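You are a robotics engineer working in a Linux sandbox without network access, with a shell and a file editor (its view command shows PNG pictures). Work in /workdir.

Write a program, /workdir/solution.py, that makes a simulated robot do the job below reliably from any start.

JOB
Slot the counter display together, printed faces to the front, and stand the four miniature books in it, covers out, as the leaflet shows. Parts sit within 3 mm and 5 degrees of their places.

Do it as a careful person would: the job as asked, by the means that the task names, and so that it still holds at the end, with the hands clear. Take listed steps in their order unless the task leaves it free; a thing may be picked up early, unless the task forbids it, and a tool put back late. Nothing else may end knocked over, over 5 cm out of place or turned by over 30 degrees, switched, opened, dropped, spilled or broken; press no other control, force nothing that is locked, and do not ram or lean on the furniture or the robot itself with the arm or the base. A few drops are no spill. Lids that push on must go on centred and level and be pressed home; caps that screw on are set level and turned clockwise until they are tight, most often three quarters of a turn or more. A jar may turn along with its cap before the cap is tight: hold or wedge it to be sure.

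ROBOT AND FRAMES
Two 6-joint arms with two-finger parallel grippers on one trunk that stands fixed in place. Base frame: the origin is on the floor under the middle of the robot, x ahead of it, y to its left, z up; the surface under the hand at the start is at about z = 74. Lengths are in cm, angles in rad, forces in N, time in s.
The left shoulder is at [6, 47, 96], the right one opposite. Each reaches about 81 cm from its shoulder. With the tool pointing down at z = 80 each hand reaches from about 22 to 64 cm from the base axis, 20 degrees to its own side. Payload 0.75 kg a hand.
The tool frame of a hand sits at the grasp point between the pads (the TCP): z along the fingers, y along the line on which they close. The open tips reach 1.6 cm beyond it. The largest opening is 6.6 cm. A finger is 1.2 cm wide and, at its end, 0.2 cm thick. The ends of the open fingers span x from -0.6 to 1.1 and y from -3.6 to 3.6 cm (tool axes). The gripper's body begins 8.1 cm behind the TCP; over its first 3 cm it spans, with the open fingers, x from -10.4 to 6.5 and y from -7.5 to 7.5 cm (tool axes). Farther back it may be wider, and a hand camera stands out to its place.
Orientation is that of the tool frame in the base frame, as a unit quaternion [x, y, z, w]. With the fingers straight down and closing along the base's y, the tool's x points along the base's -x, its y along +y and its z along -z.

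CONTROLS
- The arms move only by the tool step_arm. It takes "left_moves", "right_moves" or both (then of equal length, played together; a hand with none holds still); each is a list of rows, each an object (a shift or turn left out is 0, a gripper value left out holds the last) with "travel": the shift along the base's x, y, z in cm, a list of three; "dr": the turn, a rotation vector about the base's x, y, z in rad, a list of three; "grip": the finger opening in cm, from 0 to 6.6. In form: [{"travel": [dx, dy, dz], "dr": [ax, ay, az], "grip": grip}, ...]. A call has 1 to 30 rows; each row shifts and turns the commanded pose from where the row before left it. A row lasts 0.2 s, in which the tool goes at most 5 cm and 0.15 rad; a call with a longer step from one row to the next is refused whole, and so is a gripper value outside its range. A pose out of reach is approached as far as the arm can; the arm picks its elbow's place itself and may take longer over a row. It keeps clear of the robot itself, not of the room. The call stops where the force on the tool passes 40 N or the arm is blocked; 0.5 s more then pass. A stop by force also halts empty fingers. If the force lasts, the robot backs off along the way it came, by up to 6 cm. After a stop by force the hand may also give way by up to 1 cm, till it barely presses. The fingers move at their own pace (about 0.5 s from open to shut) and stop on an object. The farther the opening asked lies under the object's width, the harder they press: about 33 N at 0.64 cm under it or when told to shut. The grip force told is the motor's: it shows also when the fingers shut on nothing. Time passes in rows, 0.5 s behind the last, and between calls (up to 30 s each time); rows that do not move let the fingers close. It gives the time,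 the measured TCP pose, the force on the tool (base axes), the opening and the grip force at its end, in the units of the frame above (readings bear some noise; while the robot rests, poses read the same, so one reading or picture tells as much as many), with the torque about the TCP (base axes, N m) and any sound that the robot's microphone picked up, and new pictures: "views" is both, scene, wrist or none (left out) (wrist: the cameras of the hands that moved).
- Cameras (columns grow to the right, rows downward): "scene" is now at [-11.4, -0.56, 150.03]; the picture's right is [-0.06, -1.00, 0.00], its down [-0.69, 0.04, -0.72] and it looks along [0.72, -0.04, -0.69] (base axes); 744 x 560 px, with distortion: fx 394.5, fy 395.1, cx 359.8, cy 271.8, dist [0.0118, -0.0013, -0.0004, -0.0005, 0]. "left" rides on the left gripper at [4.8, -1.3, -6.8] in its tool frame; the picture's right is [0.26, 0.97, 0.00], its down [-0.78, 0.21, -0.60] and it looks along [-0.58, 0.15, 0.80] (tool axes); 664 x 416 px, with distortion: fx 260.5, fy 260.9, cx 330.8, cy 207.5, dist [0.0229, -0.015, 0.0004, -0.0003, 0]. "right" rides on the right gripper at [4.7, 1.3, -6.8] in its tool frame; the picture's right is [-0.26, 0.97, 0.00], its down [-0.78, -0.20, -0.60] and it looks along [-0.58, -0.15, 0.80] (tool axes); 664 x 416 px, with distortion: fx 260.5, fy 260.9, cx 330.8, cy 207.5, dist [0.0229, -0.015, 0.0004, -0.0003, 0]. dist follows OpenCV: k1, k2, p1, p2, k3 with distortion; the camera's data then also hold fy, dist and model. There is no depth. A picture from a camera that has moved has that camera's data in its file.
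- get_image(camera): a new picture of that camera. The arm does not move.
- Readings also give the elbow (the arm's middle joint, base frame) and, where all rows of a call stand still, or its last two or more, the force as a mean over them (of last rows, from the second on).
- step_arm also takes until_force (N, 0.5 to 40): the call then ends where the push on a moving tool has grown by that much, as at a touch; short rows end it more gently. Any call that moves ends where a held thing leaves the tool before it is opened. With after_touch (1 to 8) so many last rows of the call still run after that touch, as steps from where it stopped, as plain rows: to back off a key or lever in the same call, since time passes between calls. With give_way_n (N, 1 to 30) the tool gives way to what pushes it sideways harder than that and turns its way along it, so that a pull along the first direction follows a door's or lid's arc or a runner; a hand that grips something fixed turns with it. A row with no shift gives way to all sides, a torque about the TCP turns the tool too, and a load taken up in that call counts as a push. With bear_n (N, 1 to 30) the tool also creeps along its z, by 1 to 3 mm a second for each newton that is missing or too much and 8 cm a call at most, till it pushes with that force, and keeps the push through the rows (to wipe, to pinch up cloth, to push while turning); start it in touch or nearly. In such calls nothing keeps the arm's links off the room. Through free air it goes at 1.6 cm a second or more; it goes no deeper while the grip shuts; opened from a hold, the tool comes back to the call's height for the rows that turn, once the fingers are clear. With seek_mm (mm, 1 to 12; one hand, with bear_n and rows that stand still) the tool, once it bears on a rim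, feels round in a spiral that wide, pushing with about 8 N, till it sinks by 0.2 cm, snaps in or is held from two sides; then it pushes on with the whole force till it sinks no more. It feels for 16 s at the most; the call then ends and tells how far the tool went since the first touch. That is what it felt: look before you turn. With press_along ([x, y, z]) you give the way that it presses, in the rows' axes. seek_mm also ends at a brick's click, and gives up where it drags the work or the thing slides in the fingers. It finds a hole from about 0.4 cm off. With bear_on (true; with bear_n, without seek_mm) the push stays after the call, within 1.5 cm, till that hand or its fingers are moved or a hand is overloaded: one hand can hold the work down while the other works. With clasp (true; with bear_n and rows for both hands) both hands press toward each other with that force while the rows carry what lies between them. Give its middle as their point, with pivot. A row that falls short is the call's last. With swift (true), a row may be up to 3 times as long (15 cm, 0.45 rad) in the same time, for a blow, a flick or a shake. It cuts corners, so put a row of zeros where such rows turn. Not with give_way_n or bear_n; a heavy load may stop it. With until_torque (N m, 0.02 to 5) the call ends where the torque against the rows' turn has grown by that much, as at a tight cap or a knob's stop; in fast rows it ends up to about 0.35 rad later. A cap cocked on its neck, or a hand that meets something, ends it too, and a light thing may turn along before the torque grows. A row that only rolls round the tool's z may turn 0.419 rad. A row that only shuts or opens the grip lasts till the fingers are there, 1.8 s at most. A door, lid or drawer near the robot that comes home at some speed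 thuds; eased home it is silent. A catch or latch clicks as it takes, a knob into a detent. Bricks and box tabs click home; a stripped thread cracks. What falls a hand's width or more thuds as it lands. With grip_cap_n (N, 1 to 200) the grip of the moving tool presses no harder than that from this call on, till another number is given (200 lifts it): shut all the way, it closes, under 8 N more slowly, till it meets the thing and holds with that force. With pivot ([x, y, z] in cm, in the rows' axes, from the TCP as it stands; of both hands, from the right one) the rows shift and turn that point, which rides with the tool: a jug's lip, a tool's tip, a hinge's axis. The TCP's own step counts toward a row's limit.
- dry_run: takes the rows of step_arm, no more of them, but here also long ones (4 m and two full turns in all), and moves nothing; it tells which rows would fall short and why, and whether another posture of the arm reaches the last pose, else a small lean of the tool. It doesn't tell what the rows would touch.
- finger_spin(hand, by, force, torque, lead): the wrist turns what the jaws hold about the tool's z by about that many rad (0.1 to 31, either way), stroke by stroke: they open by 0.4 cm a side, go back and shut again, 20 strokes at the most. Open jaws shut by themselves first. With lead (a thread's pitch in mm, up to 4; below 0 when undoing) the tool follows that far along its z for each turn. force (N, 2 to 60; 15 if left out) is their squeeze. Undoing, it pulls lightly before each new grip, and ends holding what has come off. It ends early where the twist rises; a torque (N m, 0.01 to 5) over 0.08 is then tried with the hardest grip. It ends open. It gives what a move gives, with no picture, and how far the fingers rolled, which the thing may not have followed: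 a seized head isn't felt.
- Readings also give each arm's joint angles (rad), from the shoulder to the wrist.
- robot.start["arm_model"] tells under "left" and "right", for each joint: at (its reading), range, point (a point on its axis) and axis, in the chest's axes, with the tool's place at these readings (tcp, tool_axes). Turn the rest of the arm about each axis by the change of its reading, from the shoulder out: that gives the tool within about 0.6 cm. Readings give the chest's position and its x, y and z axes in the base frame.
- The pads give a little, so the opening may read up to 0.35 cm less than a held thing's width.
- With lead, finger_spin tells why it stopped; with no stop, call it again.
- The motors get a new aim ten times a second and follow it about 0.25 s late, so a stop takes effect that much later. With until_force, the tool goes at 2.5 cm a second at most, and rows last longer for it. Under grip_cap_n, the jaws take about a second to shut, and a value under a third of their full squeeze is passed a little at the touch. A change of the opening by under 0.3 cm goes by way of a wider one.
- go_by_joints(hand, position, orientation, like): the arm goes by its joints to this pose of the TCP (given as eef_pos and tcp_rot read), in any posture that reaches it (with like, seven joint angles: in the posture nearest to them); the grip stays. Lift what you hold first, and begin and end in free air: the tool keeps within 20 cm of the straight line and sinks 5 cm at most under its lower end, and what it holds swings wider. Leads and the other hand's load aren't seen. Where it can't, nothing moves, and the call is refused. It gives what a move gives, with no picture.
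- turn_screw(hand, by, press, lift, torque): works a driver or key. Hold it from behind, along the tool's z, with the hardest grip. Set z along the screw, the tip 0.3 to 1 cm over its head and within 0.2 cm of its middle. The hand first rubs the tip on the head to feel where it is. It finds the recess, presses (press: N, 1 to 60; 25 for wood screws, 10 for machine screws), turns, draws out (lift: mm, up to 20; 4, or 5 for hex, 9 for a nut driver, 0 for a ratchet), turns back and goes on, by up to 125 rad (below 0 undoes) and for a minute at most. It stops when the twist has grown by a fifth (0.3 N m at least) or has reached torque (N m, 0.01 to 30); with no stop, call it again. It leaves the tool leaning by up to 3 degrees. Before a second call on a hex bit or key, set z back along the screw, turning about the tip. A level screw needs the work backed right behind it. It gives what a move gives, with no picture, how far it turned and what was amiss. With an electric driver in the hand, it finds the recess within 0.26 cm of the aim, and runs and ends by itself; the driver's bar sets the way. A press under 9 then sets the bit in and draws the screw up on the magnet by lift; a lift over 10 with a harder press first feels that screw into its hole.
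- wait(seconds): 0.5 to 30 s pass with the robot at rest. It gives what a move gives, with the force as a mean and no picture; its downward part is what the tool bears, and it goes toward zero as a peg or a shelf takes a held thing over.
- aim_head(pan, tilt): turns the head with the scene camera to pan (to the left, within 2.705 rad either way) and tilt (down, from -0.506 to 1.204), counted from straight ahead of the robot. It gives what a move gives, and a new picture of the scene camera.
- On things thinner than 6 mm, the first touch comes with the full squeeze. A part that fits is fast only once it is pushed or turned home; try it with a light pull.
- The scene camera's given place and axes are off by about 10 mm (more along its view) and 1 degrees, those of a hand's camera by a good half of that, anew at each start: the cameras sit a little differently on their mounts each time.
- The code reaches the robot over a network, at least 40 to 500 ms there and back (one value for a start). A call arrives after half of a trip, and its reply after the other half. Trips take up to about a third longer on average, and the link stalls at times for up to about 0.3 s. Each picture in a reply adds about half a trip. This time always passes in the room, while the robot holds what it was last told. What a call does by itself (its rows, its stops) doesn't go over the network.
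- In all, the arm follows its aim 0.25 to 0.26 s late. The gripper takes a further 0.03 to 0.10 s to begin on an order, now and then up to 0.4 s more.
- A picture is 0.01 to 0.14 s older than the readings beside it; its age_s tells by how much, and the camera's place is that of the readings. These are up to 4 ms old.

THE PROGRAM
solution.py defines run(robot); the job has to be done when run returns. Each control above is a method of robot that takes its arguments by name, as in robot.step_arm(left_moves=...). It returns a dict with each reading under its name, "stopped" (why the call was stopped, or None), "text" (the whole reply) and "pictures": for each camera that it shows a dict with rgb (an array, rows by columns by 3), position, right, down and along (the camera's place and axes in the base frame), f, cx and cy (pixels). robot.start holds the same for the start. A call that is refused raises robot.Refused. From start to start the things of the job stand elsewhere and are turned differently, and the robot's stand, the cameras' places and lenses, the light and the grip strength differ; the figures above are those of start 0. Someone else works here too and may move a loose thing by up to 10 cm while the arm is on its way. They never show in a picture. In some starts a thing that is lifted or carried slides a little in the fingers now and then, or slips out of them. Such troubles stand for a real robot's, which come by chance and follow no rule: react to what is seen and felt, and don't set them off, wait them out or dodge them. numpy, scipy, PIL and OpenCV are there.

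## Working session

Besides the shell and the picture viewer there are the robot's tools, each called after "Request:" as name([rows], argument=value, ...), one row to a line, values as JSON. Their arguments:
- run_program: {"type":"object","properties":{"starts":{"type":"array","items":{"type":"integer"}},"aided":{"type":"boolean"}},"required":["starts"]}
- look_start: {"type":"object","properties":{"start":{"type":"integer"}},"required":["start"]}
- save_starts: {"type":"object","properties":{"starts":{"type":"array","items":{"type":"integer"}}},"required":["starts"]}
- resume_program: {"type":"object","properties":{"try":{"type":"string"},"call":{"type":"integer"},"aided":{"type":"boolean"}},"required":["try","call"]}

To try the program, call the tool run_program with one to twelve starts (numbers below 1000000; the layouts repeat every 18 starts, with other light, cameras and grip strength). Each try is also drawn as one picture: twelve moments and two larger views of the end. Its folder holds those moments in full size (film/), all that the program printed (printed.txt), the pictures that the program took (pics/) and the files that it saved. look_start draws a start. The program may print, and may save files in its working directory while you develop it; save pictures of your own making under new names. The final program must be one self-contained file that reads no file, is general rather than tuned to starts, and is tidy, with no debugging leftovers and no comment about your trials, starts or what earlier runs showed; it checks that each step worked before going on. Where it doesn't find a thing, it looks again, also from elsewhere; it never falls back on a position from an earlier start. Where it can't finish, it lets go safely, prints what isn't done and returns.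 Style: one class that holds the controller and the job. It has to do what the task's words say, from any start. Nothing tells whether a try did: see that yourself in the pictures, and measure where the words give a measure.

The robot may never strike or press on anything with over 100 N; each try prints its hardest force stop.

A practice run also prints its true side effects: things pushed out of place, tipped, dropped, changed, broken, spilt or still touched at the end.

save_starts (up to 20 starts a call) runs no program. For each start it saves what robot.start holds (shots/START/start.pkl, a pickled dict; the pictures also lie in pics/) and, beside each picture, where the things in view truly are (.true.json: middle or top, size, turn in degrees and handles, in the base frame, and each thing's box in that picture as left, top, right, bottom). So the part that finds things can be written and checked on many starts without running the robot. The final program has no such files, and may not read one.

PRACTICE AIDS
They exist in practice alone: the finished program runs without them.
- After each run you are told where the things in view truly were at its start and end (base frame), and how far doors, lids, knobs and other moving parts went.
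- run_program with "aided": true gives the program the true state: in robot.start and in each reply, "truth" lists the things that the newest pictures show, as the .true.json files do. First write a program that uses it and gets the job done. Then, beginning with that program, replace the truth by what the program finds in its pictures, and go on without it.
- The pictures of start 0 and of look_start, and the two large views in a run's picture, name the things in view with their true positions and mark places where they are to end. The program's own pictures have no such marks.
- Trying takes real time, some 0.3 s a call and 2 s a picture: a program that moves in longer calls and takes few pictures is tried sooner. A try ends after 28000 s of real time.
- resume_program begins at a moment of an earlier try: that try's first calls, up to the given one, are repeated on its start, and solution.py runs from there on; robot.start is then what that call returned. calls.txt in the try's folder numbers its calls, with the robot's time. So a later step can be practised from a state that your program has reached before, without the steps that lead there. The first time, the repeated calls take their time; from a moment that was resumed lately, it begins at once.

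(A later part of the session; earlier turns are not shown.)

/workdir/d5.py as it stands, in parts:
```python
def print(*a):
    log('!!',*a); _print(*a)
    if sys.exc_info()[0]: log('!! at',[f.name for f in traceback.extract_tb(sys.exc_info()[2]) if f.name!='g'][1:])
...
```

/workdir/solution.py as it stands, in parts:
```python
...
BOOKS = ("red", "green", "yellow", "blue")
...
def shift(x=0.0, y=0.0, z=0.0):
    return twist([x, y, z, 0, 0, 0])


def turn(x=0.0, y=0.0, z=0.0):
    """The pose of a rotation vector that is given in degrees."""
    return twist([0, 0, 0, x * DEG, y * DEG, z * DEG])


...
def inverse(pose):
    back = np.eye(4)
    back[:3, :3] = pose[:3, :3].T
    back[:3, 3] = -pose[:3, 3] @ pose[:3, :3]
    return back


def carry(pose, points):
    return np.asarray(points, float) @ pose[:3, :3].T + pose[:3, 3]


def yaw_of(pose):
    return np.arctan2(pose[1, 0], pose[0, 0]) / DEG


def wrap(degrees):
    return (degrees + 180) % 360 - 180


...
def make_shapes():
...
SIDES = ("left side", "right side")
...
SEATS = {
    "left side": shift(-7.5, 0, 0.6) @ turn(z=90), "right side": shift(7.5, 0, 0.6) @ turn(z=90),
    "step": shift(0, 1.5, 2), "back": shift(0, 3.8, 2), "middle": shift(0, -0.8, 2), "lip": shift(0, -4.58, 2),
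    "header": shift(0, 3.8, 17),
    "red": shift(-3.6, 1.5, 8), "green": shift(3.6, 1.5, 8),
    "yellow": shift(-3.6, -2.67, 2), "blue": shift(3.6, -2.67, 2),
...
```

Request:
run_program(starts=[148,149,150,151,152,153,154,155,156,157,158,159])

```text
start 148: the program ran to its end; ended at 893 s after 482 calls; force stops 0; side effects: none; picture: runs/033_start148/film.png
truly, at the start (base frame, cm): display plinth middle [46.2, -12.7, 75.0], turned 173.0 degrees; side panel middle [59.8, 14.6, 82.5], turned -100.0 degrees; side panel middle [58.6, 7.7, 82.5], turned -100.0 degrees; front lip middle [41.2, -39.8, 76.6], turned -77.0 degrees; middle panel middle [60.5, -35.4, 79.2], turned -77.0 degrees; back panel middle [66.1, -34.2, 83.3], turned -77.0 degrees; card step middle [43.9, -31.2, 77.8], turned 99.0 degrees; header sign middle [54.3, -36.8, 78.8], turned -77.0 degrees; red miniature book middle [48.1, 8.6, 78.9], turned 170.0 degrees; green miniature book middle [43.3, 18.9, 78.9], turned 170.0 degrees; yellow miniature book middle [49.7, 17.9, 78.9], turned 170.0 degrees; blue miniature book middle [41.2, 7.1, 78.9], turned 158.0 degrees; cross panel holder middle [53.8, -36.9, 75.0], turned -77.0 degrees; side panel holder middle [53.4, 12.5, 75.1], turned -100.0 degrees
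truly, at the end (base frame, cm): display plinth middle [42.0, -11.3, 75.0], turned -154.0 degrees; side panel middle [35.2, -14.5, 82.3], turned -154.0 degrees; side panel middle [48.7, -8.0, 82.3], turned -154.0 degrees; front lip middle [39.9, -7.1, 77.8], turned -154.0 degrees; middle panel middle [41.6, -10.5, 80.4], turned -154.0 degrees; back panel middle [43.6, -14.7, 84.5], turned -154.0 degrees; card step middle [42.7, -12.6, 79.0], turned -154.0 degrees; header sign middle [43.5, -14.7, 95.0], turned -154.0 degrees; red miniature book middle [45.9, -11.0, 86.1], turned 116.0 degrees; green miniature book middle [39.4, -14.2, 86.1], turned 116.0 degrees; yellow miniature book middle [43.9, -7.3, 80.1], turned 117.0 degrees; blue miniature book middle [37.5, -10.5, 80.1], turned 117.0 degrees; cross panel holder middle [53.8, -36.9, 75.0], turned -77.0 degrees; side panel holder middle [53.4, 12.5, 75.1], turned -100.0 degrees
The display is assembled and the books are in it.

start 149: the program ran to its end; ended at 853 s after 501 calls; force stops 0; side effects: none; picture: runs/033_start149/film.png
truly, at the start (base frame, cm): display plinth middle [47.7, -5.4, 75.0], turned 22.0 degrees; side panel middle [51.5, 21.5, 82.5], turned -89.0 degrees; side panel middle [51.6, 14.5, 82.5], turned -89.0 degrees; front lip middle [34.6, -36.3, 76.6], turned -83.0 degrees; middle panel middle [54.2, -33.9, 79.2], turned -83.0 degrees; back panel middle [60.0, -33.3, 83.3], turned -83.0 degrees; card step middle [41.7, -43.5, 77.8], turned -64.0 degrees; header sign middle [48.0, -34.7, 78.8], turned -83.0 degrees; red miniature book middle [41.1, 13.6, 78.9], turned -179.0 degrees; green miniature book middle [34.4, 20.8, 78.9], turned 57.0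 degrees; yellow miniature book middle [41.0, 23.0, 78.9], turned -179.0 degrees; blue miniature book middle [34.6, 13.5, 78.9], turned -179.0 degrees; cross panel holder middle [47.5, -34.7, 75.0], turned -83.0 degrees; side panel holder middle [45.5, 18.3, 75.1], turned -89.0 degrees
truly, at the end (base frame, cm): display plinth middle [35.6, -5.0, 75.0], turned -146.0 degrees; side panel middle [29.4, -9.1, 82.3], turned -146.0 degrees; side panel middle [41.9, -0.8, 82.3], turned -146.0 degrees; front lip middle [33.1, -1.1, 77.8], turned -146.0 degrees; middle panel middle [35.2, -4.3, 80.4], turned -146.0 degrees; back panel middle [37.8, -8.1, 84.5], turned -146.0 degrees; card step middle [36.4, -6.3, 79.0], turned 34.0 degrees; header sign middle [37.7, -8.1, 95.0], turned -146.0 degrees; red miniature book middle [39.4, -4.2, 86.1], turned 124.0 degrees; green miniature book middle [33.5, -8.2, 86.1], turned 124.0 degrees; yellow miniature book middle [37.1, -0.9, 80.1], turned 125.0 degrees; blue miniature book middle [31.2, -4.7, 80.1], turned 125.0 degrees; cross panel holder middle [47.5, -34.7, 75.0], turned -83.0 degrees; side panel holder middle [45.5, 18.3, 75.1], turned -89.0 degrees
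The display is assembled and the books are in it.

start 150: the program ran to its end; ended at 1001 s after 484 calls; force stops 0; side effects: none; picture: runs/033_start150/film.png
truly, at the start (base frame, cm): display plinth middle [53.1, -3.4, 75.0], turned -61.0 degrees; side panel middle [51.6, 26.9, 82.5], turned -95.0 degrees; side panel middle [50.9, 19.9, 82.5], turned -95.0 degrees; front lip middle [35.3, -32.1, 76.6], turned -89.0 degrees; middle panel middle [55.1, -31.7, 79.2], turned -89.0 degrees; back panel middle [60.9, -31.6, 83.3], turned -89.0 degrees; card step middle [30.3, -41.4, 77.0], turned 89.0 degrees; header sign middle [48.8, -31.8, 78.8], turned -89.0 degrees; red miniature book middle [40.4, 20.1, 78.9], turned 175.0 degrees; green miniature book middle [34.8, 30.1, 78.9], turned 175.0 degrees; yellow miniature book middle [41.3, 29.4, 78.9], turned 175.0 degrees; blue miniature book middle [35.1, 18.7, 78.9], turned -180.0 degrees; side panel holder middle [45.3, 24.3, 75.1], turned -95.0 degrees; cross panel holder middle [48.3, -31.8, 75.0], turned -89.0 degrees; counter display leaflet middle [76.3, 5.1, 87.3], turned -90.0 degrees
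truly, at the end (base frame, cm): display plinth middle [36.0, -5.8, 75.0], turned -147.0 degrees; side panel middle [29.7, -9.8, 82.3], turned -147.0 degrees; side panel middle [42.3, -1.6, 82.3], turned -147.0 degrees; front lip middle [33.5, -1.9, 77.8], turned -147.0 degrees; middle panel middle [35.6, -5.1, 80.4], turned -147.0 degrees; back panel middle [38.1, -8.9, 84.5], turned -147.0 degrees; card step middle [36.9, -7.1, 79.0], turned -147.0 degrees; header sign middle [38.0, -9.0, 95.0], turned -147.0 degrees; red miniature book middle [40.0, -5.1, 86.1], turned 125.0 degrees; green miniature book middle [34.0, -9.1, 86.1], turned 123.0 degrees; yellow miniature book middle [37.5, -1.6, 80.1], turned 123.0 degrees; blue miniature book middle [31.5, -5.5, 80.1], turned 124.0 degrees; cross panel holder middle [48.3, -31.8, 75.0], turned -89.0 degrees; side panel holder middle [45.3, 24.3, 75.1], turned -95.0 degrees
The display is assembled and the books are in it.

start 151: the program ran to its end; ended at 885 s after 537 calls; force stops 0; side effects: none; picture: runs/033_start151/film.png
truly, at the start (base frame, cm): display plinth middle [49.1, -9.2, 75.0], turned -114.0 degrees; side panel middle [47.6, 22.2, 82.5], turned -93.0 degrees; side panel middle [47.3, 15.2, 82.5], turned -93.0 degrees; front lip middle [29.6, -38.8, 76.6], turned -80.0 degrees; middle panel middle [49.0, -35.3, 79.2], turned -80.0 degrees; back panel middle [54.7, -34.3, 83.3], turned -80.0 degrees; card step middle [32.2, -9.2, 77.0], turned -84.0 degrees; header sign middle [42.8, -36.4, 78.8], turned -80.0 degrees; red miniature book middle [36.7, 14.9, 78.9], turned 177.0 degrees; green miniature book middle [30.7, 24.6, 78.9], turned 177.0 degrees;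 yellow miniature book middle [37.2, 24.3, 78.9], turned 177.0 degrees; blue miniature book middle [30.2, 15.2, 78.9], turned 177.0 degrees; side panel holder middle [41.5, 19.3, 75.1], turned -93.0 degrees; cross panel holder middle [42.3, -36.5, 75.0], turned -80.0 degrees; counter display leaflet middle [72.7, -6.2, 87.3], turned -87.0 degrees
truly, at the end (base frame, cm): display plinth middle [36.3, -6.6, 75.0], turned -151.0 degrees; side panel middle [29.7, -10.3, 82.3], turned -151.0 degrees; side panel middle [42.8, -3.0, 82.3], turned -151.0 degrees; front lip middle [34.0, -2.6, 77.8], turned -151.0 degrees; middle panel middle [35.8, -6.0, 80.4], turned -151.0 degrees; back panel middle [38.1, -10.0, 84.5], turned -151.0 degrees; card step middle [37.1, -8.0, 79.0], turned 30.0 degrees; header sign middle [38.1, -10.0, 95.0], turned -151.0 degrees; red miniature book middle [40.1, -6.2, 86.1], turned 120.0 degrees; green miniature book middle [33.8, -9.6, 86.1], turned 120.0 degrees; yellow miniature book middle [38.0, -2.6, 80.1], turned 120.0 degrees; blue miniature book middle [31.8, -6.0, 80.1], turned 120.0 degrees; cross panel holder middle [42.3, -36.5, 75.0], turned -80.0 degrees; side panel holder middle [41.5, 19.3, 75.1], turned -93.0 degrees
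The display is assembled and the books are in it.

start 152: the program ran to its end; ended at 824 s after 522 calls; force stops 0; side effects: none; picture: runs/033_start152/film.png
truly, at the start (base frame, cm): display plinth middle [46.6, -2.2, 75.0], turned -87.0 degrees; side panel middle [59.5, 24.3, 82.5], turned -102.0 degrees; side panel middle [58.0, 17.4, 82.5], turned -102.0 degrees; front lip middle [39.8, -30.3, 76.6], turned -80.0 degrees; middle panel middle [59.3, -26.9, 79.2], turned -80.0 degrees; back panel middle [65.0, -25.9, 83.3], turned -80.0 degrees; card step middle [44.0, -24.8, 77.8], turned 108.0 degrees; header sign middle [53.1, -28.0, 78.8], turned -80.0 degrees; red miniature book middle [47.6, 18.8, 78.9], turned 168.0 degrees; green miniature book middle [43.2, 29.4, 78.9], turned 168.0 degrees; yellow miniature book middle [49.6, 28.0, 78.9], turned 168.0 degrees; blue miniature book middle [39.8, 19.1, 78.9], turned -106.0 degrees; cross panel holder middle [52.6, -28.0, 75.0], turned -80.0 degrees; side panel holder middle [53.0, 22.5, 75.1], turned -102.0 degrees
truly, at the end (base frame, cm): display plinth middle [40.6, -5.0, 75.0], turned -145.0 degrees; side panel middle [34.5, -9.3, 82.3], turned -145.0 degrees; side panel middle [46.7, -0.7, 82.3], turned -145.0 degrees; front lip middle [38.0, -1.2, 77.8], turned -145.0 degrees; middle panel middle [40.2, -4.3, 80.4], turned -145.0 degrees; back panel middle [42.8, -8.1, 84.5], turned -145.0 degrees; card step middle [41.5, -6.3, 79.0], turned -145.0 degrees; header sign middle [42.8, -8.1, 95.0], turned -145.0 degrees; red miniature book middle [44.5, -4.2, 86.1], turned 126.0 degrees; green miniature book middle [38.5, -8.2, 86.1], turned 126.0 degrees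; yellow miniature book middle [42.0, -0.7, 80.1], turned 125.0 degrees; blue miniature book middle [36.1, -4.8, 80.1], turned 126.0 degrees; cross panel holder middle [52.6, -28.0, 75.0], turned -80.0 degrees; side panel holder middle [53.0, 22.5, 75.1], turned -102.0 degrees
The display is assembled and the books are in it.

start 153: the program ran to its end; ended at 914 s after 546 calls; force stops 0; side effects: none; picture: runs/033_start153/film.png
truly, at the start (base frame, cm): display plinth middle [48.4, -0.6, 75.0], turned 148.0 degrees; side panel middle [47.6, 27.0, 82.5], turned -95.0 degrees; side panel middle [47.1, 20.0, 82.5], turned -95.0 degrees; front lip middle [28.3, -27.9, 76.6], turned -85.0 degrees; middle panel middle [48.1, -26.2, 79.2], turned -85.0 degrees; back panel middle [53.8, -25.7, 83.3], turned -85.0 degrees; card step middle [34.8, -27.3, 77.8], turned -85.0 degrees; header sign middle [41.8, -26.7, 78.8], turned -85.0 degrees; red miniature book middle [36.5, 20.0, 78.9], turned 175.0 degrees; green miniature book middle [30.8, 29.9, 78.9], turned 175.0 degrees; yellow miniature book middle [37.3, 29.4, 78.9], turned 175.0 degrees; blue miniature book middle [30.1, 20.6, 78.9], turned 175.0 degrees; cross panel holder middle [41.3, -26.8, 75.0], turned -85.0 degrees; side panel holder middle [41.4, 24.4, 75.1], turned -95.0 degrees
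truly, at the end (base frame, cm): display plinth middle [36.2, -4.0, 75.0], turned -148.0 degrees; side panel middle [29.8, -7.8, 82.3], turned -148.0 degrees; side panel middle [42.6, 0.0, 82.3], turned -148.0 degrees; front lip middle [33.8, 0.0, 77.8], turned -149.0 degrees; middle panel middle [35.8, -3.2, 80.4], turned -148.0 degrees; back panel middle [38.2, -7.2, 84.5], turned -148.0 degrees; card step middle [37.0, -5.1, 79.0], turned 31.0 degrees; header sign middle [38.2, -7.2, 95.0], turned -148.0 degrees; red miniature book middle [40.0, -3.4, 86.1], turned 122.0 degrees; green miniature book middle [33.9, -7.1, 86.1], turned 122.0 degrees; yellow miniature book middle [37.9, 0.2, 80.1], turned 122.0 degrees; blue miniature book middle [31.7, -3.5, 80.1], turned 123.0 degrees; cross panel holder middle [41.3, -26.8, 75.0], turned -85.0 degrees; side panel holder middle [41.4, 24.4, 75.1], turned -95.0 degrees
Trouble: the left arm was stopped: stopped in row 10 (left hand): the held thing left the tool; the commanded pose is now the measured one
The display is assembled and the books are in it.

start 154: the program ran to its end; ended at 765 s after 475 calls; force stops 0; side effects: none; picture: runs/033_start154/film.png
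truly, at the start (base frame, cm): display plinth middle [46.4, 3.2, 75.0], turned -139.0 degrees; side panel middle [57.0, 32.1, 82.5], turned -84.0 degrees; side panel middle [57.8, 25.2, 82.5], turned -84.0 degrees; front lip middle [38.2, -25.4, 76.6], turned -83.0 degrees; middle panel middle [57.8, -23.2, 79.2], turned -83.0 degrees; back panel middle [63.6, -22.5, 83.3], turned -83.0 degrees; card step middle [45.1, -29.9, 77.8], turned -81.0 degrees; header sign middle [51.6, -23.9, 78.8], turned -83.0 degrees; red miniature book middle [47.4, 23.2, 78.9], turned -174.0 degrees; green miniature book middle [41.4, 33.5, 78.9], turned 72.0 degrees; yellow miniature book middle [47.3, 34.3, 78.9], turned -161.0 degrees; blue miniature book middle [41.0, 22.4, 78.9], turned -174.0 degrees; side panel holder middle [51.4, 28.3, 75.1], turned -84.0 degrees; cross panel holder middle [51.1, -24.0, 75.0], turned -83.0 degrees
truly, at the end (base frame, cm): display plinth middle [40.8, -1.4, 75.0], turned -148.0 degrees; side panel middle [34.4, -5.4, 82.3], turned -148.0 degrees; side panel middle [47.2, 2.5, 82.3], turned -148.0 degrees; front lip middle [38.4, 2.5, 77.8], turned -148.0 degrees; middle panel middle [40.4, -0.8, 80.4], turned -148.0 degrees; back panel middle [42.8, -4.7, 84.5], turned -148.0 degrees; card step middle [41.5, -2.7, 79.0], turned 32.0 degrees; header sign middle [42.7, -4.7, 95.0], turned -148.0 degrees; red miniature book middle [44.6, -0.8, 86.1], turned 122.0 degrees; green miniature book middle [38.5, -4.6, 86.1], turned 122.0 degrees; yellow miniature book middle [42.5, 2.8, 80.1], turned 122.0 degrees; blue miniature book middle [36.4, -1.0, 80.1], turned 122.0 degrees; side panel holder middle [51.4, 28.3, 75.1], turned -84.0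 degrees; cross panel holder middle [51.2, -23.9, 75.0], turned -83.0 degrees
The display is assembled and the books are in it.

start 155: the program ran to its end; ended at 694 s after 440 calls; force stops 0; side effects: none; picture: runs/033_start155/film.png
truly, at the start (base frame, cm): display plinth middle [46.5, -1.7, 75.0], turned -157.0 degrees; side panel middle [59.0, 27.8, 82.5], turned -86.0 degrees; side panel middle [59.4, 20.8, 82.5], turned -86.0 degrees; front lip middle [41.2, -27.4, 76.6], turned -103.0 degrees; middle panel middle [60.5, -31.7, 79.2], turned -103.0 degrees; back panel middle [66.1, -33.0, 83.3], turned -103.0 degrees; card step middle [47.5, -28.8, 77.8], turned -103.0 degrees; header sign middle [54.3, -30.3, 78.8], turned -103.0 degrees; red miniature book middle [49.0, 19.3, 78.9], turned -176.0 degrees; green miniature book middle [41.9, 28.2, 78.9], turned -176.0 degrees; yellow miniature book middle [48.4, 28.7, 78.9], turned -176.0 degrees; blue miniature book middle [42.5, 18.8, 78.9], turned -176.0 degrees; cross panel holder middle [53.9, -30.2, 75.0], turned -103.0 degrees; side panel holder middle [53.2, 24.3, 75.1], turned -86.0 degrees
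truly, at the end (base frame, cm): display plinth middle [41.2, -5.7, 75.0], turned -148.0 degrees; side panel middle [34.8, -9.7, 82.3], turned -148.0 degrees; side panel middle [47.5, -1.7, 82.3], turned -148.0 degrees; front lip middle [38.7, -1.9, 77.8], turned -148.0 degrees; middle panel middle [40.7, -5.1, 80.4], turned -148.0 degrees; back panel middle [43.2, -9.0, 84.5], turned -148.0 degrees; card step middle [42.0, -7.0, 79.0], turned 33.0 degrees; header sign middle [43.2, -9.0, 95.0], turned -148.0 degrees; red miniature book middle [44.9, -5.1, 86.1], turned 123.0 degrees; green miniature book middle [38.9, -9.1, 86.1], turned 123.0 degrees; yellow miniature book middle [42.8, -1.5, 80.1], turned 122.0 degrees; blue miniature book middle [36.6, -5.4, 80.1], turned 123.0 degrees; cross panel holder middle [53.8, -30.2, 75.0], turned -103.0 degrees; side panel holder middle [53.2, 24.3, 75.1], turned -86.0 degrees
Trouble: the left arm was stopped: stopped in row 13 (left hand): the held thing left the tool; the commanded pose is now the measured one
The display is assembled and the books are in it.

start 156: the program ran to its end; ended at 911 s after 492 calls; force stops 0; side effects: none; picture: runs/033_start156/film.png
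truly, at the start (base frame, cm): display plinth middle [47.3, -0.1, 75.0], turned 40.0 degrees; side panel middle [54.0, 31.7, 82.5], turned -88.0 degrees; side panel middle [54.2, 24.7, 82.5], turned -88.0 degrees; front lip middle [34.5, -30.6, 76.6], turned -75.0 degrees; middle panel middle [53.6, -25.6, 79.2], turned -75.0 degrees; back panel middle [59.2, -24.1, 83.3], turned -75.0 degrees; card step middle [40.2, -27.6, 77.8], turned 98.0 degrees; header sign middle [47.5, -27.2, 78.8], turned -75.0 degrees; red miniature book middle [43.7, 23.5, 78.9], turned -178.0 degrees; green miniature book middle [35.3, 30.6, 78.9], turned -159.0 degrees; yellow miniature book middle [43.4, 32.9, 78.9], turned -178.0 degrees; blue miniature book middle [37.2, 23.3, 78.9], turned -178.0 degrees; cross panel holder middle [47.0, -27.3, 75.0], turned -75.0 degrees; side panel holder middle [48.1, 28.4, 75.1], turned -88.0 degrees; counter display leaflet middle [77.5, -3.8, 87.3], turned -90.0 degrees
truly, at the end (base frame, cm): display plinth middle [35.7, -5.7, 75.0], turned -150.0 degrees; side panel middle [29.2, -9.4, 82.3], turned -150.0 degrees; side panel middle [42.2, -1.9, 82.3], turned -150.0 degrees; front lip middle [33.3, -1.6, 77.8], turned -150.0 degrees; middle panel middle [35.3, -4.9, 80.4], turned -150.0 degrees; back panel middle [37.6, -8.9, 84.5], turned -150.0 degrees; card step middle [36.4, -7.0, 79.0], turned -150.0 degrees; header sign middle [37.5, -9.0, 95.0], turned -150.0 degrees; red miniature book middle [39.5, -5.2, 86.1], turned 121.0 degrees; green miniature book middle [33.4, -8.7, 86.1], turned 121.0 degrees; yellow miniature book middle [37.4, -1.5, 80.1], turned 120.0 degrees; blue miniature book middle [31.1, -5.0, 80.1],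 turned 121.0 degrees; cross panel holder middle [47.0, -27.3, 75.0], turned -75.0 degrees; side panel holder middle [48.1, 28.4, 75.1], turned -88.0 degrees
The display is assembled and the books are in it.

start 157: the program ran to its end; ended at 1037 s after 569 calls; force stops 0; side effects: none; picture: runs/033_start157/film.png
truly, at the start (base frame, cm): display plinth middle [42.6, 9.1, 75.0], turned -7.0 degrees; side panel middle [52.3, 34.9, 82.5], turned -84.0 degrees; side panel middle [52.9, 27.9, 82.5], turned -84.0 degrees; front lip middle [33.6, -20.2, 76.6], turned -91.0 degrees; middle panel middle [53.4, -20.4, 79.2], turned -91.0 degrees; back panel middle [59.2, -20.5, 83.3], turned -91.0 degrees; card step middle [36.1, -6.1, 77.0], turned 2.0 degrees; header sign middle [47.1, -20.3, 78.8], turned -91.0 degrees; red miniature book middle [42.6, 26.1, 78.9], turned -174.0 degrees; green miniature book middle [35.2, 34.8, 78.9], turned -174.0 degrees; yellow miniature book middle [41.6, 35.4, 78.9], turned -174.0 degrees; blue miniature book middle [36.1, 25.4, 78.9], turned -174.0 degrees; side panel holder middle [46.6, 31.2, 75.1], turned -84.0 degrees; cross panel holder middle [46.6, -20.3, 75.0], turned -91.0 degrees; counter display leaflet middle [76.9, 19.8, 87.3], turned -81.0 degrees
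truly, at the end (base frame, cm): display plinth middle [36.8, 3.7, 75.0], turned -144.0 degrees; side panel middle [30.8, -0.6, 82.3], turned -144.0 degrees; side panel middle [42.9, 8.2, 82.3], turned -144.0 degrees; front lip middle [34.1, 7.5, 77.8], turned -144.0 degrees; middle panel middle [36.3, 4.4, 80.4], turned -144.0 degrees; back panel middle [39.1, 0.7, 84.5], turned -144.0 degrees; card step middle [37.8, 2.5, 79.0], turned 36.0 degrees; header sign middle [39.1, 0.7, 95.0], turned -144.0 degrees; red miniature book middle [40.6, 4.6, 86.1], turned 127.0 degrees; green miniature book middle [34.9, 0.5, 86.1], turned 127.0 degrees; yellow miniature book middle [38.2, 8.0, 80.1], turned 126.0 degrees; blue miniature book middle [32.3, 3.6, 80.1], turned 126.0 degrees; side panel holder middle [46.6, 31.2, 75.1], turned -84.0 degrees; cross panel holder middle [46.6, -20.3, 75.0], turned -91.0 degrees
Trouble: the step is not where it was
Trouble: the left arm was stopped: stopped in row 21 (left hand): the held thing left the tool; the commanded pose is now the measured one
The display is assembled and the books are in it.

start 158: the program ran to its end; ended at 560 s after 308 calls; force stops 0; side effects: none; picture: runs/033_start158/film.png
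truly, at the start (base frame, cm): display plinth middle [54.1, 4.6, 75.0], turned -179.0 degrees; side panel middle [57.6, 31.8, 82.5], turned -83.0 degrees; side panel middle [58.5, 24.9, 82.5], turned -83.0 degrees; front lip middle [39.6, -17.4, 76.6], turned -103.0 degrees; middle panel middle [58.9, -21.7, 79.2], turned -103.0 degrees; back panel middle [64.5, -23.0, 83.3], turned -103.0 degrees; card step middle [45.4, -22.0, 77.8], turned -77.0 degrees; header sign middle [52.7, -20.3, 78.8], turned -103.0 degrees; red miniature book middle [48.2, 22.7, 78.9], turned -173.0 degrees; green miniature book middle [40.5, 31.2, 78.9], turned -173.0 degrees; yellow miniature book middle [47.0, 32.0, 78.9], turned -173.0 degrees; blue miniature book middle [41.7, 21.8, 78.9], turned -173.0 degrees; cross panel holder middle [52.2, -20.2, 75.0], turned -103.0 degrees; side panel holder middle [52.1, 27.9, 75.1], turned -83.0 degrees
truly, at the end (base frame, cm): display plinth middle [39.3, 2.8, 75.0], turned -152.0 degrees; side panel middle [32.7, -0.7, 82.3], turned -152.0 degrees; side panel middle [45.9, 6.4, 82.3], turned -152.0 degrees; front lip middle [39.6, -17.4, 76.6], turned -103.0 degrees; middle panel middle [58.5, -23.4, 79.2], turned -103.0 degrees; back panel middle [41.1, -0.5, 84.5], turned -151.0 degrees; card step middle [39.9, 1.5, 79.0], turned 28.0 degrees; header sign middle [52.7, -20.3, 78.8], turned -103.0 degrees; red miniature book middle [48.2, 22.7, 78.9], turned -173.0 degrees; green miniature book middle [40.5, 31.2, 78.9], turned -173.0 degrees; yellow miniature book middle [47.0, 32.0, 78.9], turned -173.0 degrees; blue miniature book middle [41.7, 21.8, 78.9], turned -173.0 degrees; side panel holder middle [52.1, 27.9, 75.1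], turned -83.0 degrees; cross panel holder middle [52.2, -20.2, 75.0], turned -103.0 degrees
Trouble: the right arm was stopped: stopped in row 11 (right hand): the held thing left the tool; the commanded pose is now the measured one
Trouble: the middle is not to be seen
Trouble: the middle is not to be seen
Trouble: the middle is not to be seen
Trouble: the middle is not to be seen
Trouble: the middle is not to be seen
Trouble: the middle is not to be seen
Not in place: middle, lip, header, red, green, yellow, blue

start 159: the program ran to its end; ended at 1061 s after 624 calls; force stops 0; side effects: none; picture: runs/033_start159/film.png
truly, at the start (base frame, cm): display plinth middle [37.5, -5.6, 75.0], turned 93.0 degrees; side panel middle [51.8, 26.8, 82.5], turned -94.0 degrees; side panel middle [51.4, 19.8, 82.5], turned -94.0 degrees; front lip middle [34.3, -30.2, 76.6], turned -94.0 degrees; middle panel middle [54.1, -31.4, 79.2], turned -94.0 degrees; back panel middle [59.9, -31.8, 83.3], turned -94.0 degrees; card step middle [40.8, -30.6, 77.8], turned -94.0 degrees; header sign middle [47.8, -31.0, 78.8], turned -94.0 degrees; red miniature book middle [39.5, 17.8, 78.9], turned 124.0 degrees; green miniature book middle [35.0, 28.6, 78.9], turned 176.0 degrees; yellow miniature book middle [41.5, 29.0, 78.9], turned 176.0 degrees; blue miniature book middle [34.4, 20.1, 78.9], turned 176.0 degrees; cross panel holder middle [47.3, -31.0, 75.0], turned -94.0 degrees; side panel holder middle [45.6, 24.1, 75.1], turned -94.0 degrees; counter display leaflet middle [72.7, 4.4, 87.3], turned -91.0 degrees
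truly, at the end (base frame, cm): display plinth middle [36.4, -6.4, 75.0], turned -151.0 degrees; side panel middle [29.9, -10.1, 82.3], turned -151.0 degrees; side panel middle [43.0, -2.8, 82.3], turned -151.0 degrees; front lip middle [34.2, -2.4, 77.8], turned -151.0 degrees; middle panel middle [36.1, -5.7, 80.4], turned -151.0 degrees; back panel middle [38.3, -9.8, 84.5], turned -151.0 degrees; card step middle [37.4, -7.9, 79.0], turned 29.0 degrees; header sign middle [38.4, -9.7, 95.0], turned -151.0 degrees; red miniature book middle [40.4, -5.9, 86.1], turned 119.0 degrees; green miniature book middle [34.1, -9.5, 86.1], turned 120.0 degrees; yellow miniature book middle [38.4, -2.3, 80.1], turned 120.0 degrees; blue miniature book middle [32.0, -5.7, 80.1], turned 120.0 degrees; cross panel holder middle [47.3, -31.0, 75.0], turned -94.0 degrees; side panel holder middle [45.6, 24.1, 75.1], turned -94.0 degrees
Trouble: the right arm was stopped: stopped in row 9 (right hand): the held thing left the tool; the commanded pose is now the measured one
The display is assembled and the books are in it.
```

```bash
cd /workdir; ls runs/033_start158 runs/033_start158/film; ls runs/033_start158/pics | tail -5; for s in 153 155 157 158 159; do echo $s; grep -n -B3 -i "left the tool" runs/033_start$s/calls.txt | cut -c1-200; done; head -5 runs/033_start158/calls.txt | cut -c1-200
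```

```text
runs/033_start158:
calls.txt
film
film.png
pics
printed.txt
solution.py

runs/033_start158/film:
00_0s.png
01_43s.png
02_75s.png
03_132s.png
04_194s.png
05_282s.png
06_389s.png
07_443s.png
08_474s.png
09_505s.png
10_528s.png
11_560s.png
334_scene.png
335_left.json
335_left.png
336_right.json
336_right.png
153
155
157
158
159
1 1.3 s aim_head
2 2.9 s step_arm
3 4.3 s step_arm
4 8.1 s step_arm
5 11.9 s step_arm
```

View /workdir/runs/033_start158/film.png

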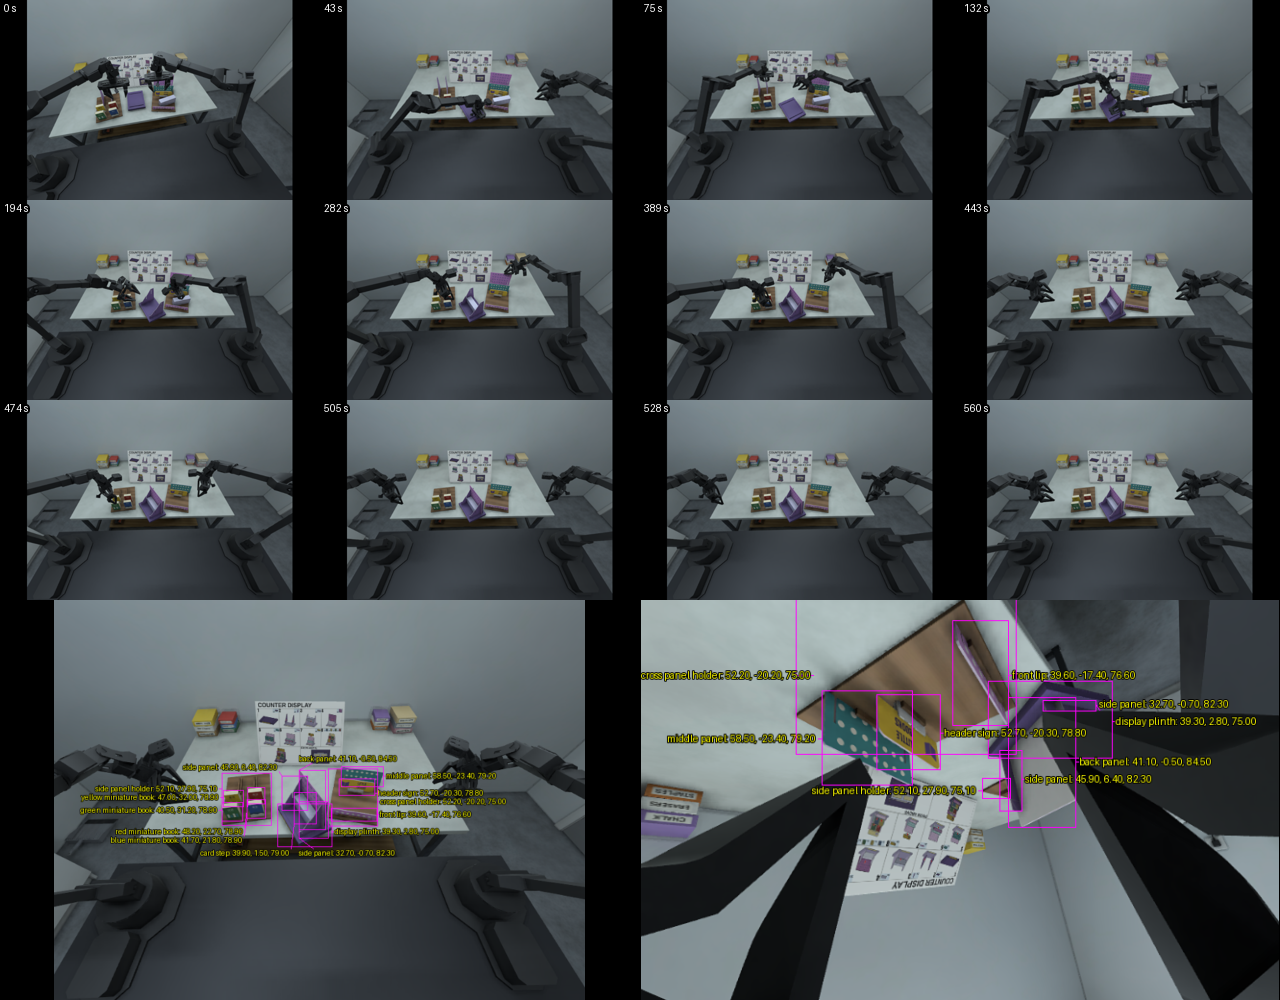

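```bash
cd /workdir; cat slips.py | head -30; for s in 153 155 157 158 159; do echo $s; grep -n -B4 wait runs/033_start$s/calls.txt | tr '\n' ';' | cut -c1-600; echo; done; cat runs/033_start158/pics/336_right.json | head -c 600
```

```text
import re,sys,glob
import numpy as np
for d in sorted(glob.glob('/workdir/runs/%s_*'%sys.argv[1])):
    held=None; out=[]
    for l in open(d+'/log.txt'):
        m=re.search(r'TAKE ([a-z ]+) cost',l)
        if m: name=m[1]
        if re.search(r'gap \w+ 0.0 ->',l) and 'name' in dir(): held=name
        elif re.search(r' gap ',l): held=None
        m=re.search(r'fit#(\d+) \S+ ([a-z ]+) \d+/(\S+).*moved \[([^]]*)\]',l)
        if m and held==m[2]:
            v=np.array(m[4].split(),float)
            if np.abs(v[:3]).max()>.6 or np.abs(v[3:]).max()>3.5: out.append('#%s %s %s'%(m[1],m[2],v.round(1)))
    print(d[-11:],*out,sep='\n   ')
153
413-413 694.3 s step_arm;414-414 695.9 s step_arm;415-415 697.7 s step_arm;416-416 700.3 s step_arm;417:417 701.9 s wait;--;540-540 902.9 s get_image;541-541 903.1 s get_image;542-542 903.8 s get_image;543-543 904.0 s get_image;544:544 906.1 s wait;

155
384-384 609.5 s step_arm;385-385 611.0 s step_arm;386-386 612.8 s step_arm;387-387 615.9 s step_arm;388:388 617.5 s wait;--;434-434 683.9 s get_image;435-435 684.0 s get_image;436-436 684.4 s get_image;437-437 684.5 s get_image;438:438 686.5 s wait;

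157
10-10 12.7 s get_image;11-11 21.9 s step_arm;12-12 22.1 s get_image;13-13 22.4 s get_image;14:14 24.5 s wait;--;399-399 723.0 s step_arm;400-400 724.6 s step_arm;401-401 727.0 s step_arm;402-402 732.4 s step_arm;403:403 734.0 s wait;--;564-564 1030.5 s get_image;565-565 1030.8 s get_image;566-566 1031.3 s get_image;567-567 1031.6 s get_image;568:568 1033.7 s wait;

158
203-203 398.2 s step_arm;204-204 399.4 s step_arm;205-205 401.4 s step_arm;206-206 404.6 s step_arm;207:207 406.4 s wait;--;222-222 434.4 s step_arm;223-223 434.6 s get_image;224-224 435.1 s get_image;225-225 435.6 s get_image;226:226 438.6 s wait;--;238-238 457.8 s step_arm;239-239 458.1 s get_image;240-240 458.5 s get_image;241-241 459.0 s get_image;242:242 462.1 s wait;--;254-254 480.9 s step_arm;255-255 481.1 s get_image;256-256 481.6 s get_image;257-257 482.1 s get_image;258:258 485.1 s wait;--;270-270 504.5 s step_arm;271-271 504.8 s get_image;272-272 505.2 s get_image;273-273 505.7 s ge

159
32-32 51.7 s get_image;33-33 55.7 s step_arm;34-34 56.8 s step_arm;35-35 59.2 s step_arm;36:36 60.9 s wait;--;618-618 1048.5 s get_image;619-619 1048.8 s get_image;620-620 1049.4 s get_image;621-621 1049.7 s get_image;622:622 1051.8 s wait;

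{"position": [28.51, -50.73, 103.22], "right": [-0.6592, 0.7341, 0.1625], "down": [0.602, 0.3859, 0.699], "along": [0.4505, 0.5587, -0.6963], "f": 260.5, "cx": 330.8, "cy": 207.5, "fy": 260.9, "dist": [0.0229, -0.015, 0.0004, -0.0003, 0], "model": "radial", "age_s": 0.045}
```

```bash
cd /workdir; for r in 018 019 020 021 022 023 024 025 026 027 028 029 030 031 032 033; do n=$(ls -d runs/${r}_* 2>/dev/null| wc -l); echo -n "$r n=$n: "; for d in runs/${r}_*; do if grep -q "left the tool" $d/printed.txt 2>/dev/null; then echo -n "${d##*start}["; [ -f $d/log.txt ] && awk '/TAKE|DRAG/{t=$3" "$4" "$5} /left the tool/{match($0,/row [0-9]+/); printf "%s %s;", t, substr($0,RSTART,RLENGTH)}' $d/log.txt; echo -n "$(tail -1 $d/printed.txt | cut -c1-12)] "; fi; done; echo; done
```

```text
018 n=2: 
019 n=3: 
020 n=2: 
021 n=4: 
022 n=1: 
023 n=8: 39[TAKE red cost row 6;TAKE red cost row 6;The display ] 
024 n=12: 
025 n=1: 
026 n=12: 68[DRAG [54.18 4.73] row 30;Not in place] 69[DRAG [37.9 -5.24] row 14;The display ] 79[TAKE lip cost row 13;Not in place] 
027 n=12: 83[TAKE red cost row 6;The display ] 
028 n=12: 100[TAKE left side row 14;Not in place] 104[DRAG [54.22 4.79] row 25;Not in place] 
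029 n=12: 114[TAKE green cost row 19;Not in place] 120[TAKE red cost row 10;Not in place] 123[TAKE red cost row 6;The display ] 
030 n=4: 
031 n=12: 129[DRAG [ 49. row 15;The display ] 
032 n=12: 
033 n=12: 153[The display ] 155[The display ] 157[The display ] 158[Not in place] 159[The display ] 
```

```bash
cd /workdir; cat d6.py; cat t57.py | head -50; grep -A12 "left the tool" runs/028_start100/log.txt | cut -c1-200 | head -30; cat > chk.py <<'E'
"""offsets from the seats, from end states pasted into a file: start; then x y z yaw for plinth side side lip middle back step header red green yellow blue"""
import sys,re
exec(open('/workdir/solution.py').read())
N=['plinth','right side','left side','lip','middle','back','step','header',*BOOKS]; SH=make_shapes()
for l in open(sys.argv[1]):
    v=list(map(float,re.findall(r'-?\d+\.?\d*',l)))
    if len(v)!=49: print('bad',l[:10],len(v)); continue
    r=np.array(v[1:]).reshape(12,4); P=shift(*r[0,:3])@turn(z=r[0,3])@shift(z=-1); w=[]
    for n,q in zip(N[1:],r[1:]):
        c=carry(inverse(P@SEATS[n]),q[:3])-[0,0,SH[n].high[2]/2]; a=wrap(q[3]+90*(n in SIDES+BOOKS)-yaw_of(P@SEATS[n]))
        w.append((np.linalg.norm(c),abs(wrap(2*a)/2 if n=='step' else a),n))
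    print(int(v[0]),'worst %.2f cm (%s), %.0f deg'%(max(w)[0],max(w)[2],max(x[1] for x in w)))
E
cat > tmp/e033.txt <<'E'
148 42.0 -11.3 75 -154; 35.2 -14.5 82.3 -154; 48.7 -8.0 82.3 -154; 39.9 -7.1 77.8 -154; 41.6 -10.5 80.4 -154; 43.6 -14.7 84.5 -154; 42.7 -12.6 79 -154; 43.5 -14.7 95 -154; 45.9 -11.0 86.1 116; 39.4 -14.2 86.1 116; 43.9 -7.3 80.1 117; 37.5 -10.5 80.1 117
149 35.6 -5.0 75 -146; 29.4 -9.1 82.3 -146; 41.9 -0.8 82.3 -146; 33.1 -1.1 77.8 -146; 35.2 -4.3 80.4 -146; 37.8 -8.1 84.5 -146; 36.4 -6.3 79 34; 37.7 -8.1 95 -146; 39.4 -4.2 86.1 124; 33.5 -8.2 86.1 124; 37.1 -0.9 80.1 125; 31.2 -4.7 80.1 125
150 36.0 -5.8 75 -147; 29.7 -9.8 82.3 -147; 42.3 -1.6 82.3 -147; 33.5 -1.9 77.8 -147; 35.6 -5.1 80.4 -147; 38.1 -8.9 84.5 -147; 36.9 -7.1 79 -147; 38.0 -9.0 95 -147; 40.0 -5.1 86.1 125; 34.0 -9.1 86.1 123; 37.5 -1.6 80.1 123; 31.5 -5.5 80.1 124
151 36.3 -6.6 75 -151; 29.7 -10.3 82.3 -151; 42.8 -3.0 82.3 -151; 34.0 -2.6 77.8 -151; 35.8 -6.0 80.4 -151; 38.1 -10.0 84.5 -151; 37.1 -8.0 79 30; 38.1 -10.0 95 -151; 40.1 -6.2 86.1 120; 33.8 -9.6 86.1 120; 38.0 -2.6 80.1 120; 31.8 -6.0 80.1 120
152 40.6 -5.0 75 -145; 34.5 -9.3 82.3 -145; 46.7 -0.7 82.3 -145; 38.0 -1.2 77.8 -145; 40.2 -4.3 80.4 -145; 42.8 -8.1 84.5 -145; 41.5 -6.3 79 -145; 42.8 -8.1 95 -145; 44.5 -4.2 86.1 126; 38.5 -8.2 86.1 126; 42.0 -0.7 80.1 125; 36.1 -4.8 80.1 126
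153 36.2 -4.0 75 -148; 29.8 -7.8 82.3 -148; 42.6 0.0 82.3 -148; 33.8 0.0 77.8 -149; 35.8 -3.2 80.4 -148; 38.2 -7.2 84.5 -148; 37.0 -5.1 79 31; 38.2 -7.2 95 -148; 40.0 -3.4 86.1 122; 33.9 -7.1 86.1 122; 37.9 0.2 80.1 122; 31.7 -3.5 80.1 123
154 40.8 -1.4 75 -148; 34.4 -5.4 82.3 -148; 47.2 2.5 82.3 -148; 38.4 2.5 77.8 -148; 40.4 -0.8 80.4 -148; 42.8 -4.7 84.5 -148; 41.5 -2.7 79 32; 42.7 -4.7 95 -148; 44.6 -0.8 86.1 122; 38.5 -4.6 86.1 122; 42.5 2.8 80.1 122; 36.4 -1.0 80.1 122
155 41.2 -5.7 75 -148; 34.8 -9.7 82.3 -148; 47.5 -1.7 82.3 -148; 38.7 -1.9 77.8 -148; 40.7 -5.1 80.4 -148; 43.2 -9.0 84.5 -148; 42.0 -7.0 79 33; 43.2 -9.0 95 -148; 44.9 -5.1 86.1 123; 38.9 -9.1 86.1 123; 42.8 -1.5 80.1 122; 36.6 -5.4 80.1 123
156 35.7 -5.7 75 -150; 29.2 -9.4 82.3 -150; 42.2 -1.9 82.3 -150; 33.3 -1.6 77.8 -150; 35.3 -4.9 80.4 -150; 37.6 -8.9 84.5 -150; 36.4 -7.0 79 -150; 37.5 -9.0 95 -150; 39.5 -5.2 86.1 121; 33.4 -8.7 86.1 121; 37.4 -1.5 80.1 120; 31.1 -5.0 80.1 121
157 36.8 3.7 75 -144; 30.8 -0.6 82.3 -144; 42.9 8.2 82.3 -144; 34.1 7.5 77.8 -144; 36.3 4.4 80.4 -144; 39.1 0.7 84.5 -144; 37.8 2.5 79 36; 39.1 0.7 95 -144; 40.6 4.6 86.1 127; 34.9 0.5 86.1 127; 38.2 8.0 80.1 126; 32.3 3.6 80.1 126
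159 36.4 -6.4 75 -151; 29.9 -10.1 82.3 -151; 43.0 -2.8 82.3 -151; 34.2 -2.4 77.8 -151; 36.1 -5.7 80.4 -151; 38.3 -9.8 84.5 -151; 37.4 -7.9 79 29; 38.4 -9.7 95 -151; 40.4 -5.9 86.1 119; 34.1 -9.5 86.1 120; 38.4 -2.3 80.1 120; 32.0 -5.7 80.1 120
E
python3 chk.py tmp/e033.txt
```

```text
class Drop(Dev):
    count=0; current=None; ready=False; armed=False
    def play(s,hand,path,gap=None,free=True):
        if s.armed and hand.held:
            s.armed=False; cut=int(s.rng.uniform(0.15,0.8)*len(path))
            super().play(hand,path[:cut+1]); s.say('DROP',hand.held,s.pose(hand.held)[:3,3])
            super().play(hand,path[cut+1:cut+5],6.6); s.set_gap(hand,0.0)
            raise RuntimeError('test drop')
        super().play(hand,path,gap,free)
    def take_stock(s):
        if s.setbacks>3 and s.current in s.left:
            s.say('GIVE UP',s.current,s.truth_of(s.current)); s.left.remove(s.current); s.frames[s.current].pose=shift(200,0,0); s.current=None; s.setbacks=1
        super().take_stock()
        if s.current: s.say('FOUND',s.current,s.pose(s.current)[2,:3],s.truth_of(s.current))
    def assemble(s):
        for hand in s.hands.values():
            if hand.errand is not None: s.put(hand,hand.errand)
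        if not s.ready:
            s.set_plinth(); s.ready=True; s.rng=np.random.default_rng(int(abs(s.robot.start['left_eef_pos'][0]*100))); s.left=list(BOOKS)
        hand=s.hands['left']
        if s.current and not hand.held:
            s.next_book([s.current]); s.look('scene'); s.say('RIGHTED',s.current,s.error(s.current),s.votes[s.current],s.truth_of(s.current))
            s.setbacks=0; s.current=None
        if s.count>=8 or not s.left: return
        if not hand.held:
            s.current=s.next_book([s.left[(s.count+i)%len(s.left)] for i in range(1+(s.setbacks>0))])
            s.take(hand,s.current,s.grasp_for(s.current))
        s.count+=1; s.armed=True
        s.travel(hand,s.tool_for(hand,s.seat(s.current)@s.porch(s.current)))
def run(robot):
    try: Drop(robot).work()
    except Exception as e: log(traceback.format_exc()); _print(repr(e))
"""mock: a book lies somewhere near the holder after the display is built"""
from mock import *
class M(Mock):
    def put(s,h,g):
        Assembler.put(s,h,g); s.out.append('put %s y%.0f up%s'%(g[:2,3].round(),yaw_of(g),g[2,:3].round().astype(int)))
    def take(s,hand,name,g):
        s.out.append('%s:%.1f t%.0f w%.0f'%(name[:4],g.cost,np.arccos(-(s.pose(name)@g.taking)[2,2])/DEG,s.span(name,g.taking)[0])); Assembler.take(s,hand,name,g)
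    def turn_book(s,n): Assembler.turn_book(s,n)
for seed in map(int,sys.argv[1:]):
    rng=np.random.default_rng(seed); m=M(seed%18); t=time.time()
    m.frames['plinth'].pose=m.work_place()
    name=BOOKS[rng.integers(4)]
    for n in ORDER:
        if n!=name: m.frames[n].parent='plinth'; m.frames[n].pose=SEATS[n]; m.done.append(n)
    tilt=[(90,0),(-90,0),(0,90),(0,-90),(180,0)][rng.choice(5,p=[.3,.3,.17,.17,.06])]
    while True:
        spot=np.array([[rng.uniform(32,55),rng.uniform(5,35),0]]); spot[:,2]=m.ground(spot)
        P=shift(*spot[0])@stances(SH[name],[rng.uniform(0,360)],[tilt])[0]
        if clearance(shift(z=.05)@P,SH[name].rim,m.boxes(m.things(name)))[0]>0: break
    m.frames[name].pose=P
    try: m.assemble()
    except RuntimeError as e: m.out.append('FAIL %s @%s'%(e,[f.name for f in __import__('traceback').extract_tb(e.__traceback__)][2:]))
    print(seed,tilt,spot[0,:2].round(),'top',P[:2,2].round(1),'%.0fcpu'%(time.time()-t),' | '.join(m.out),flush=True)
!! Trouble: the left arm was stopped: stopped in row 14 (left hand): the held thing left the tool; the commanded pose is now the measured one
!! at ['assemble', 'fit_in', 'fit_in', 'fetch', 'travel', 'play', 'send']
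[39 98s]   gap left 2.2 -> 2.21
[40 100s] RECOVER
[41 104s]    reckon left [ 26.   0.  17. -18. -35.   8.]
[42 109s]    reckon right [ 12.   0.  16.   0. -24. -12.]
[45 109s]   fit#7 scene+left+right cross holder 272/0.61 left side 202/0.05 moved [ 0.02  0.04 -0.    0.01 -0.01 -0.03] err [ 0.08  0.28 -0.01] -0.0 2.6s
[45 109s]   fit#8 scene+left+right left side 2/0.37 moved [0. 0. 0. 0. 0. 0.] err [  9.76 -28.28   8.4 ] -140.2 3.0s
[46 120s]    reckon left [ 0.  0. 14.  4. -9.  0.]
[50 123s]   fit#9 scene+left+right cross holder 346/0.62 moved [ 0.03 -0.04 -0.    0.01  0.   -0.1 ] err [ 0.04  0.24 -0.01] -0.1 1.4s
[52 134s]    reckon right [ 0.  0.  1. -4. -3.  3.]
[55 134s]   fit#10 scene+left+right cross holder 246/0.66 moved [-0.03 -0.01 -0.    0.   -0.   -0.18] err [ 0.02  0.28 -0.01] -0.3 1.2s
[55 134s]   fit#11 scene+left+right left side 5/1.00 moved [0. 0. 0. 0. 0. 0.] err [  9.43 -27.54   8.4 ] -128.6 2.0s
148 worst 0.17 cm (yellow), 1 deg
149 worst 0.13 cm (yellow), 1 deg
150 worst 0.22 cm (green), 2 deg
151 worst 0.17 cm (yellow), 1 deg
152 worst 0.10 cm (red), 1 deg
153 worst 0.18 cm (right side), 1 deg
154 worst 0.14 cm (header), 0 deg
155 worst 0.22 cm (green), 1 deg
156 worst 0.24 cm (blue), 1 deg
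157 worst 0.18 cm (green), 1 deg
159 worst 0.33 cm (step), 1 deg
```

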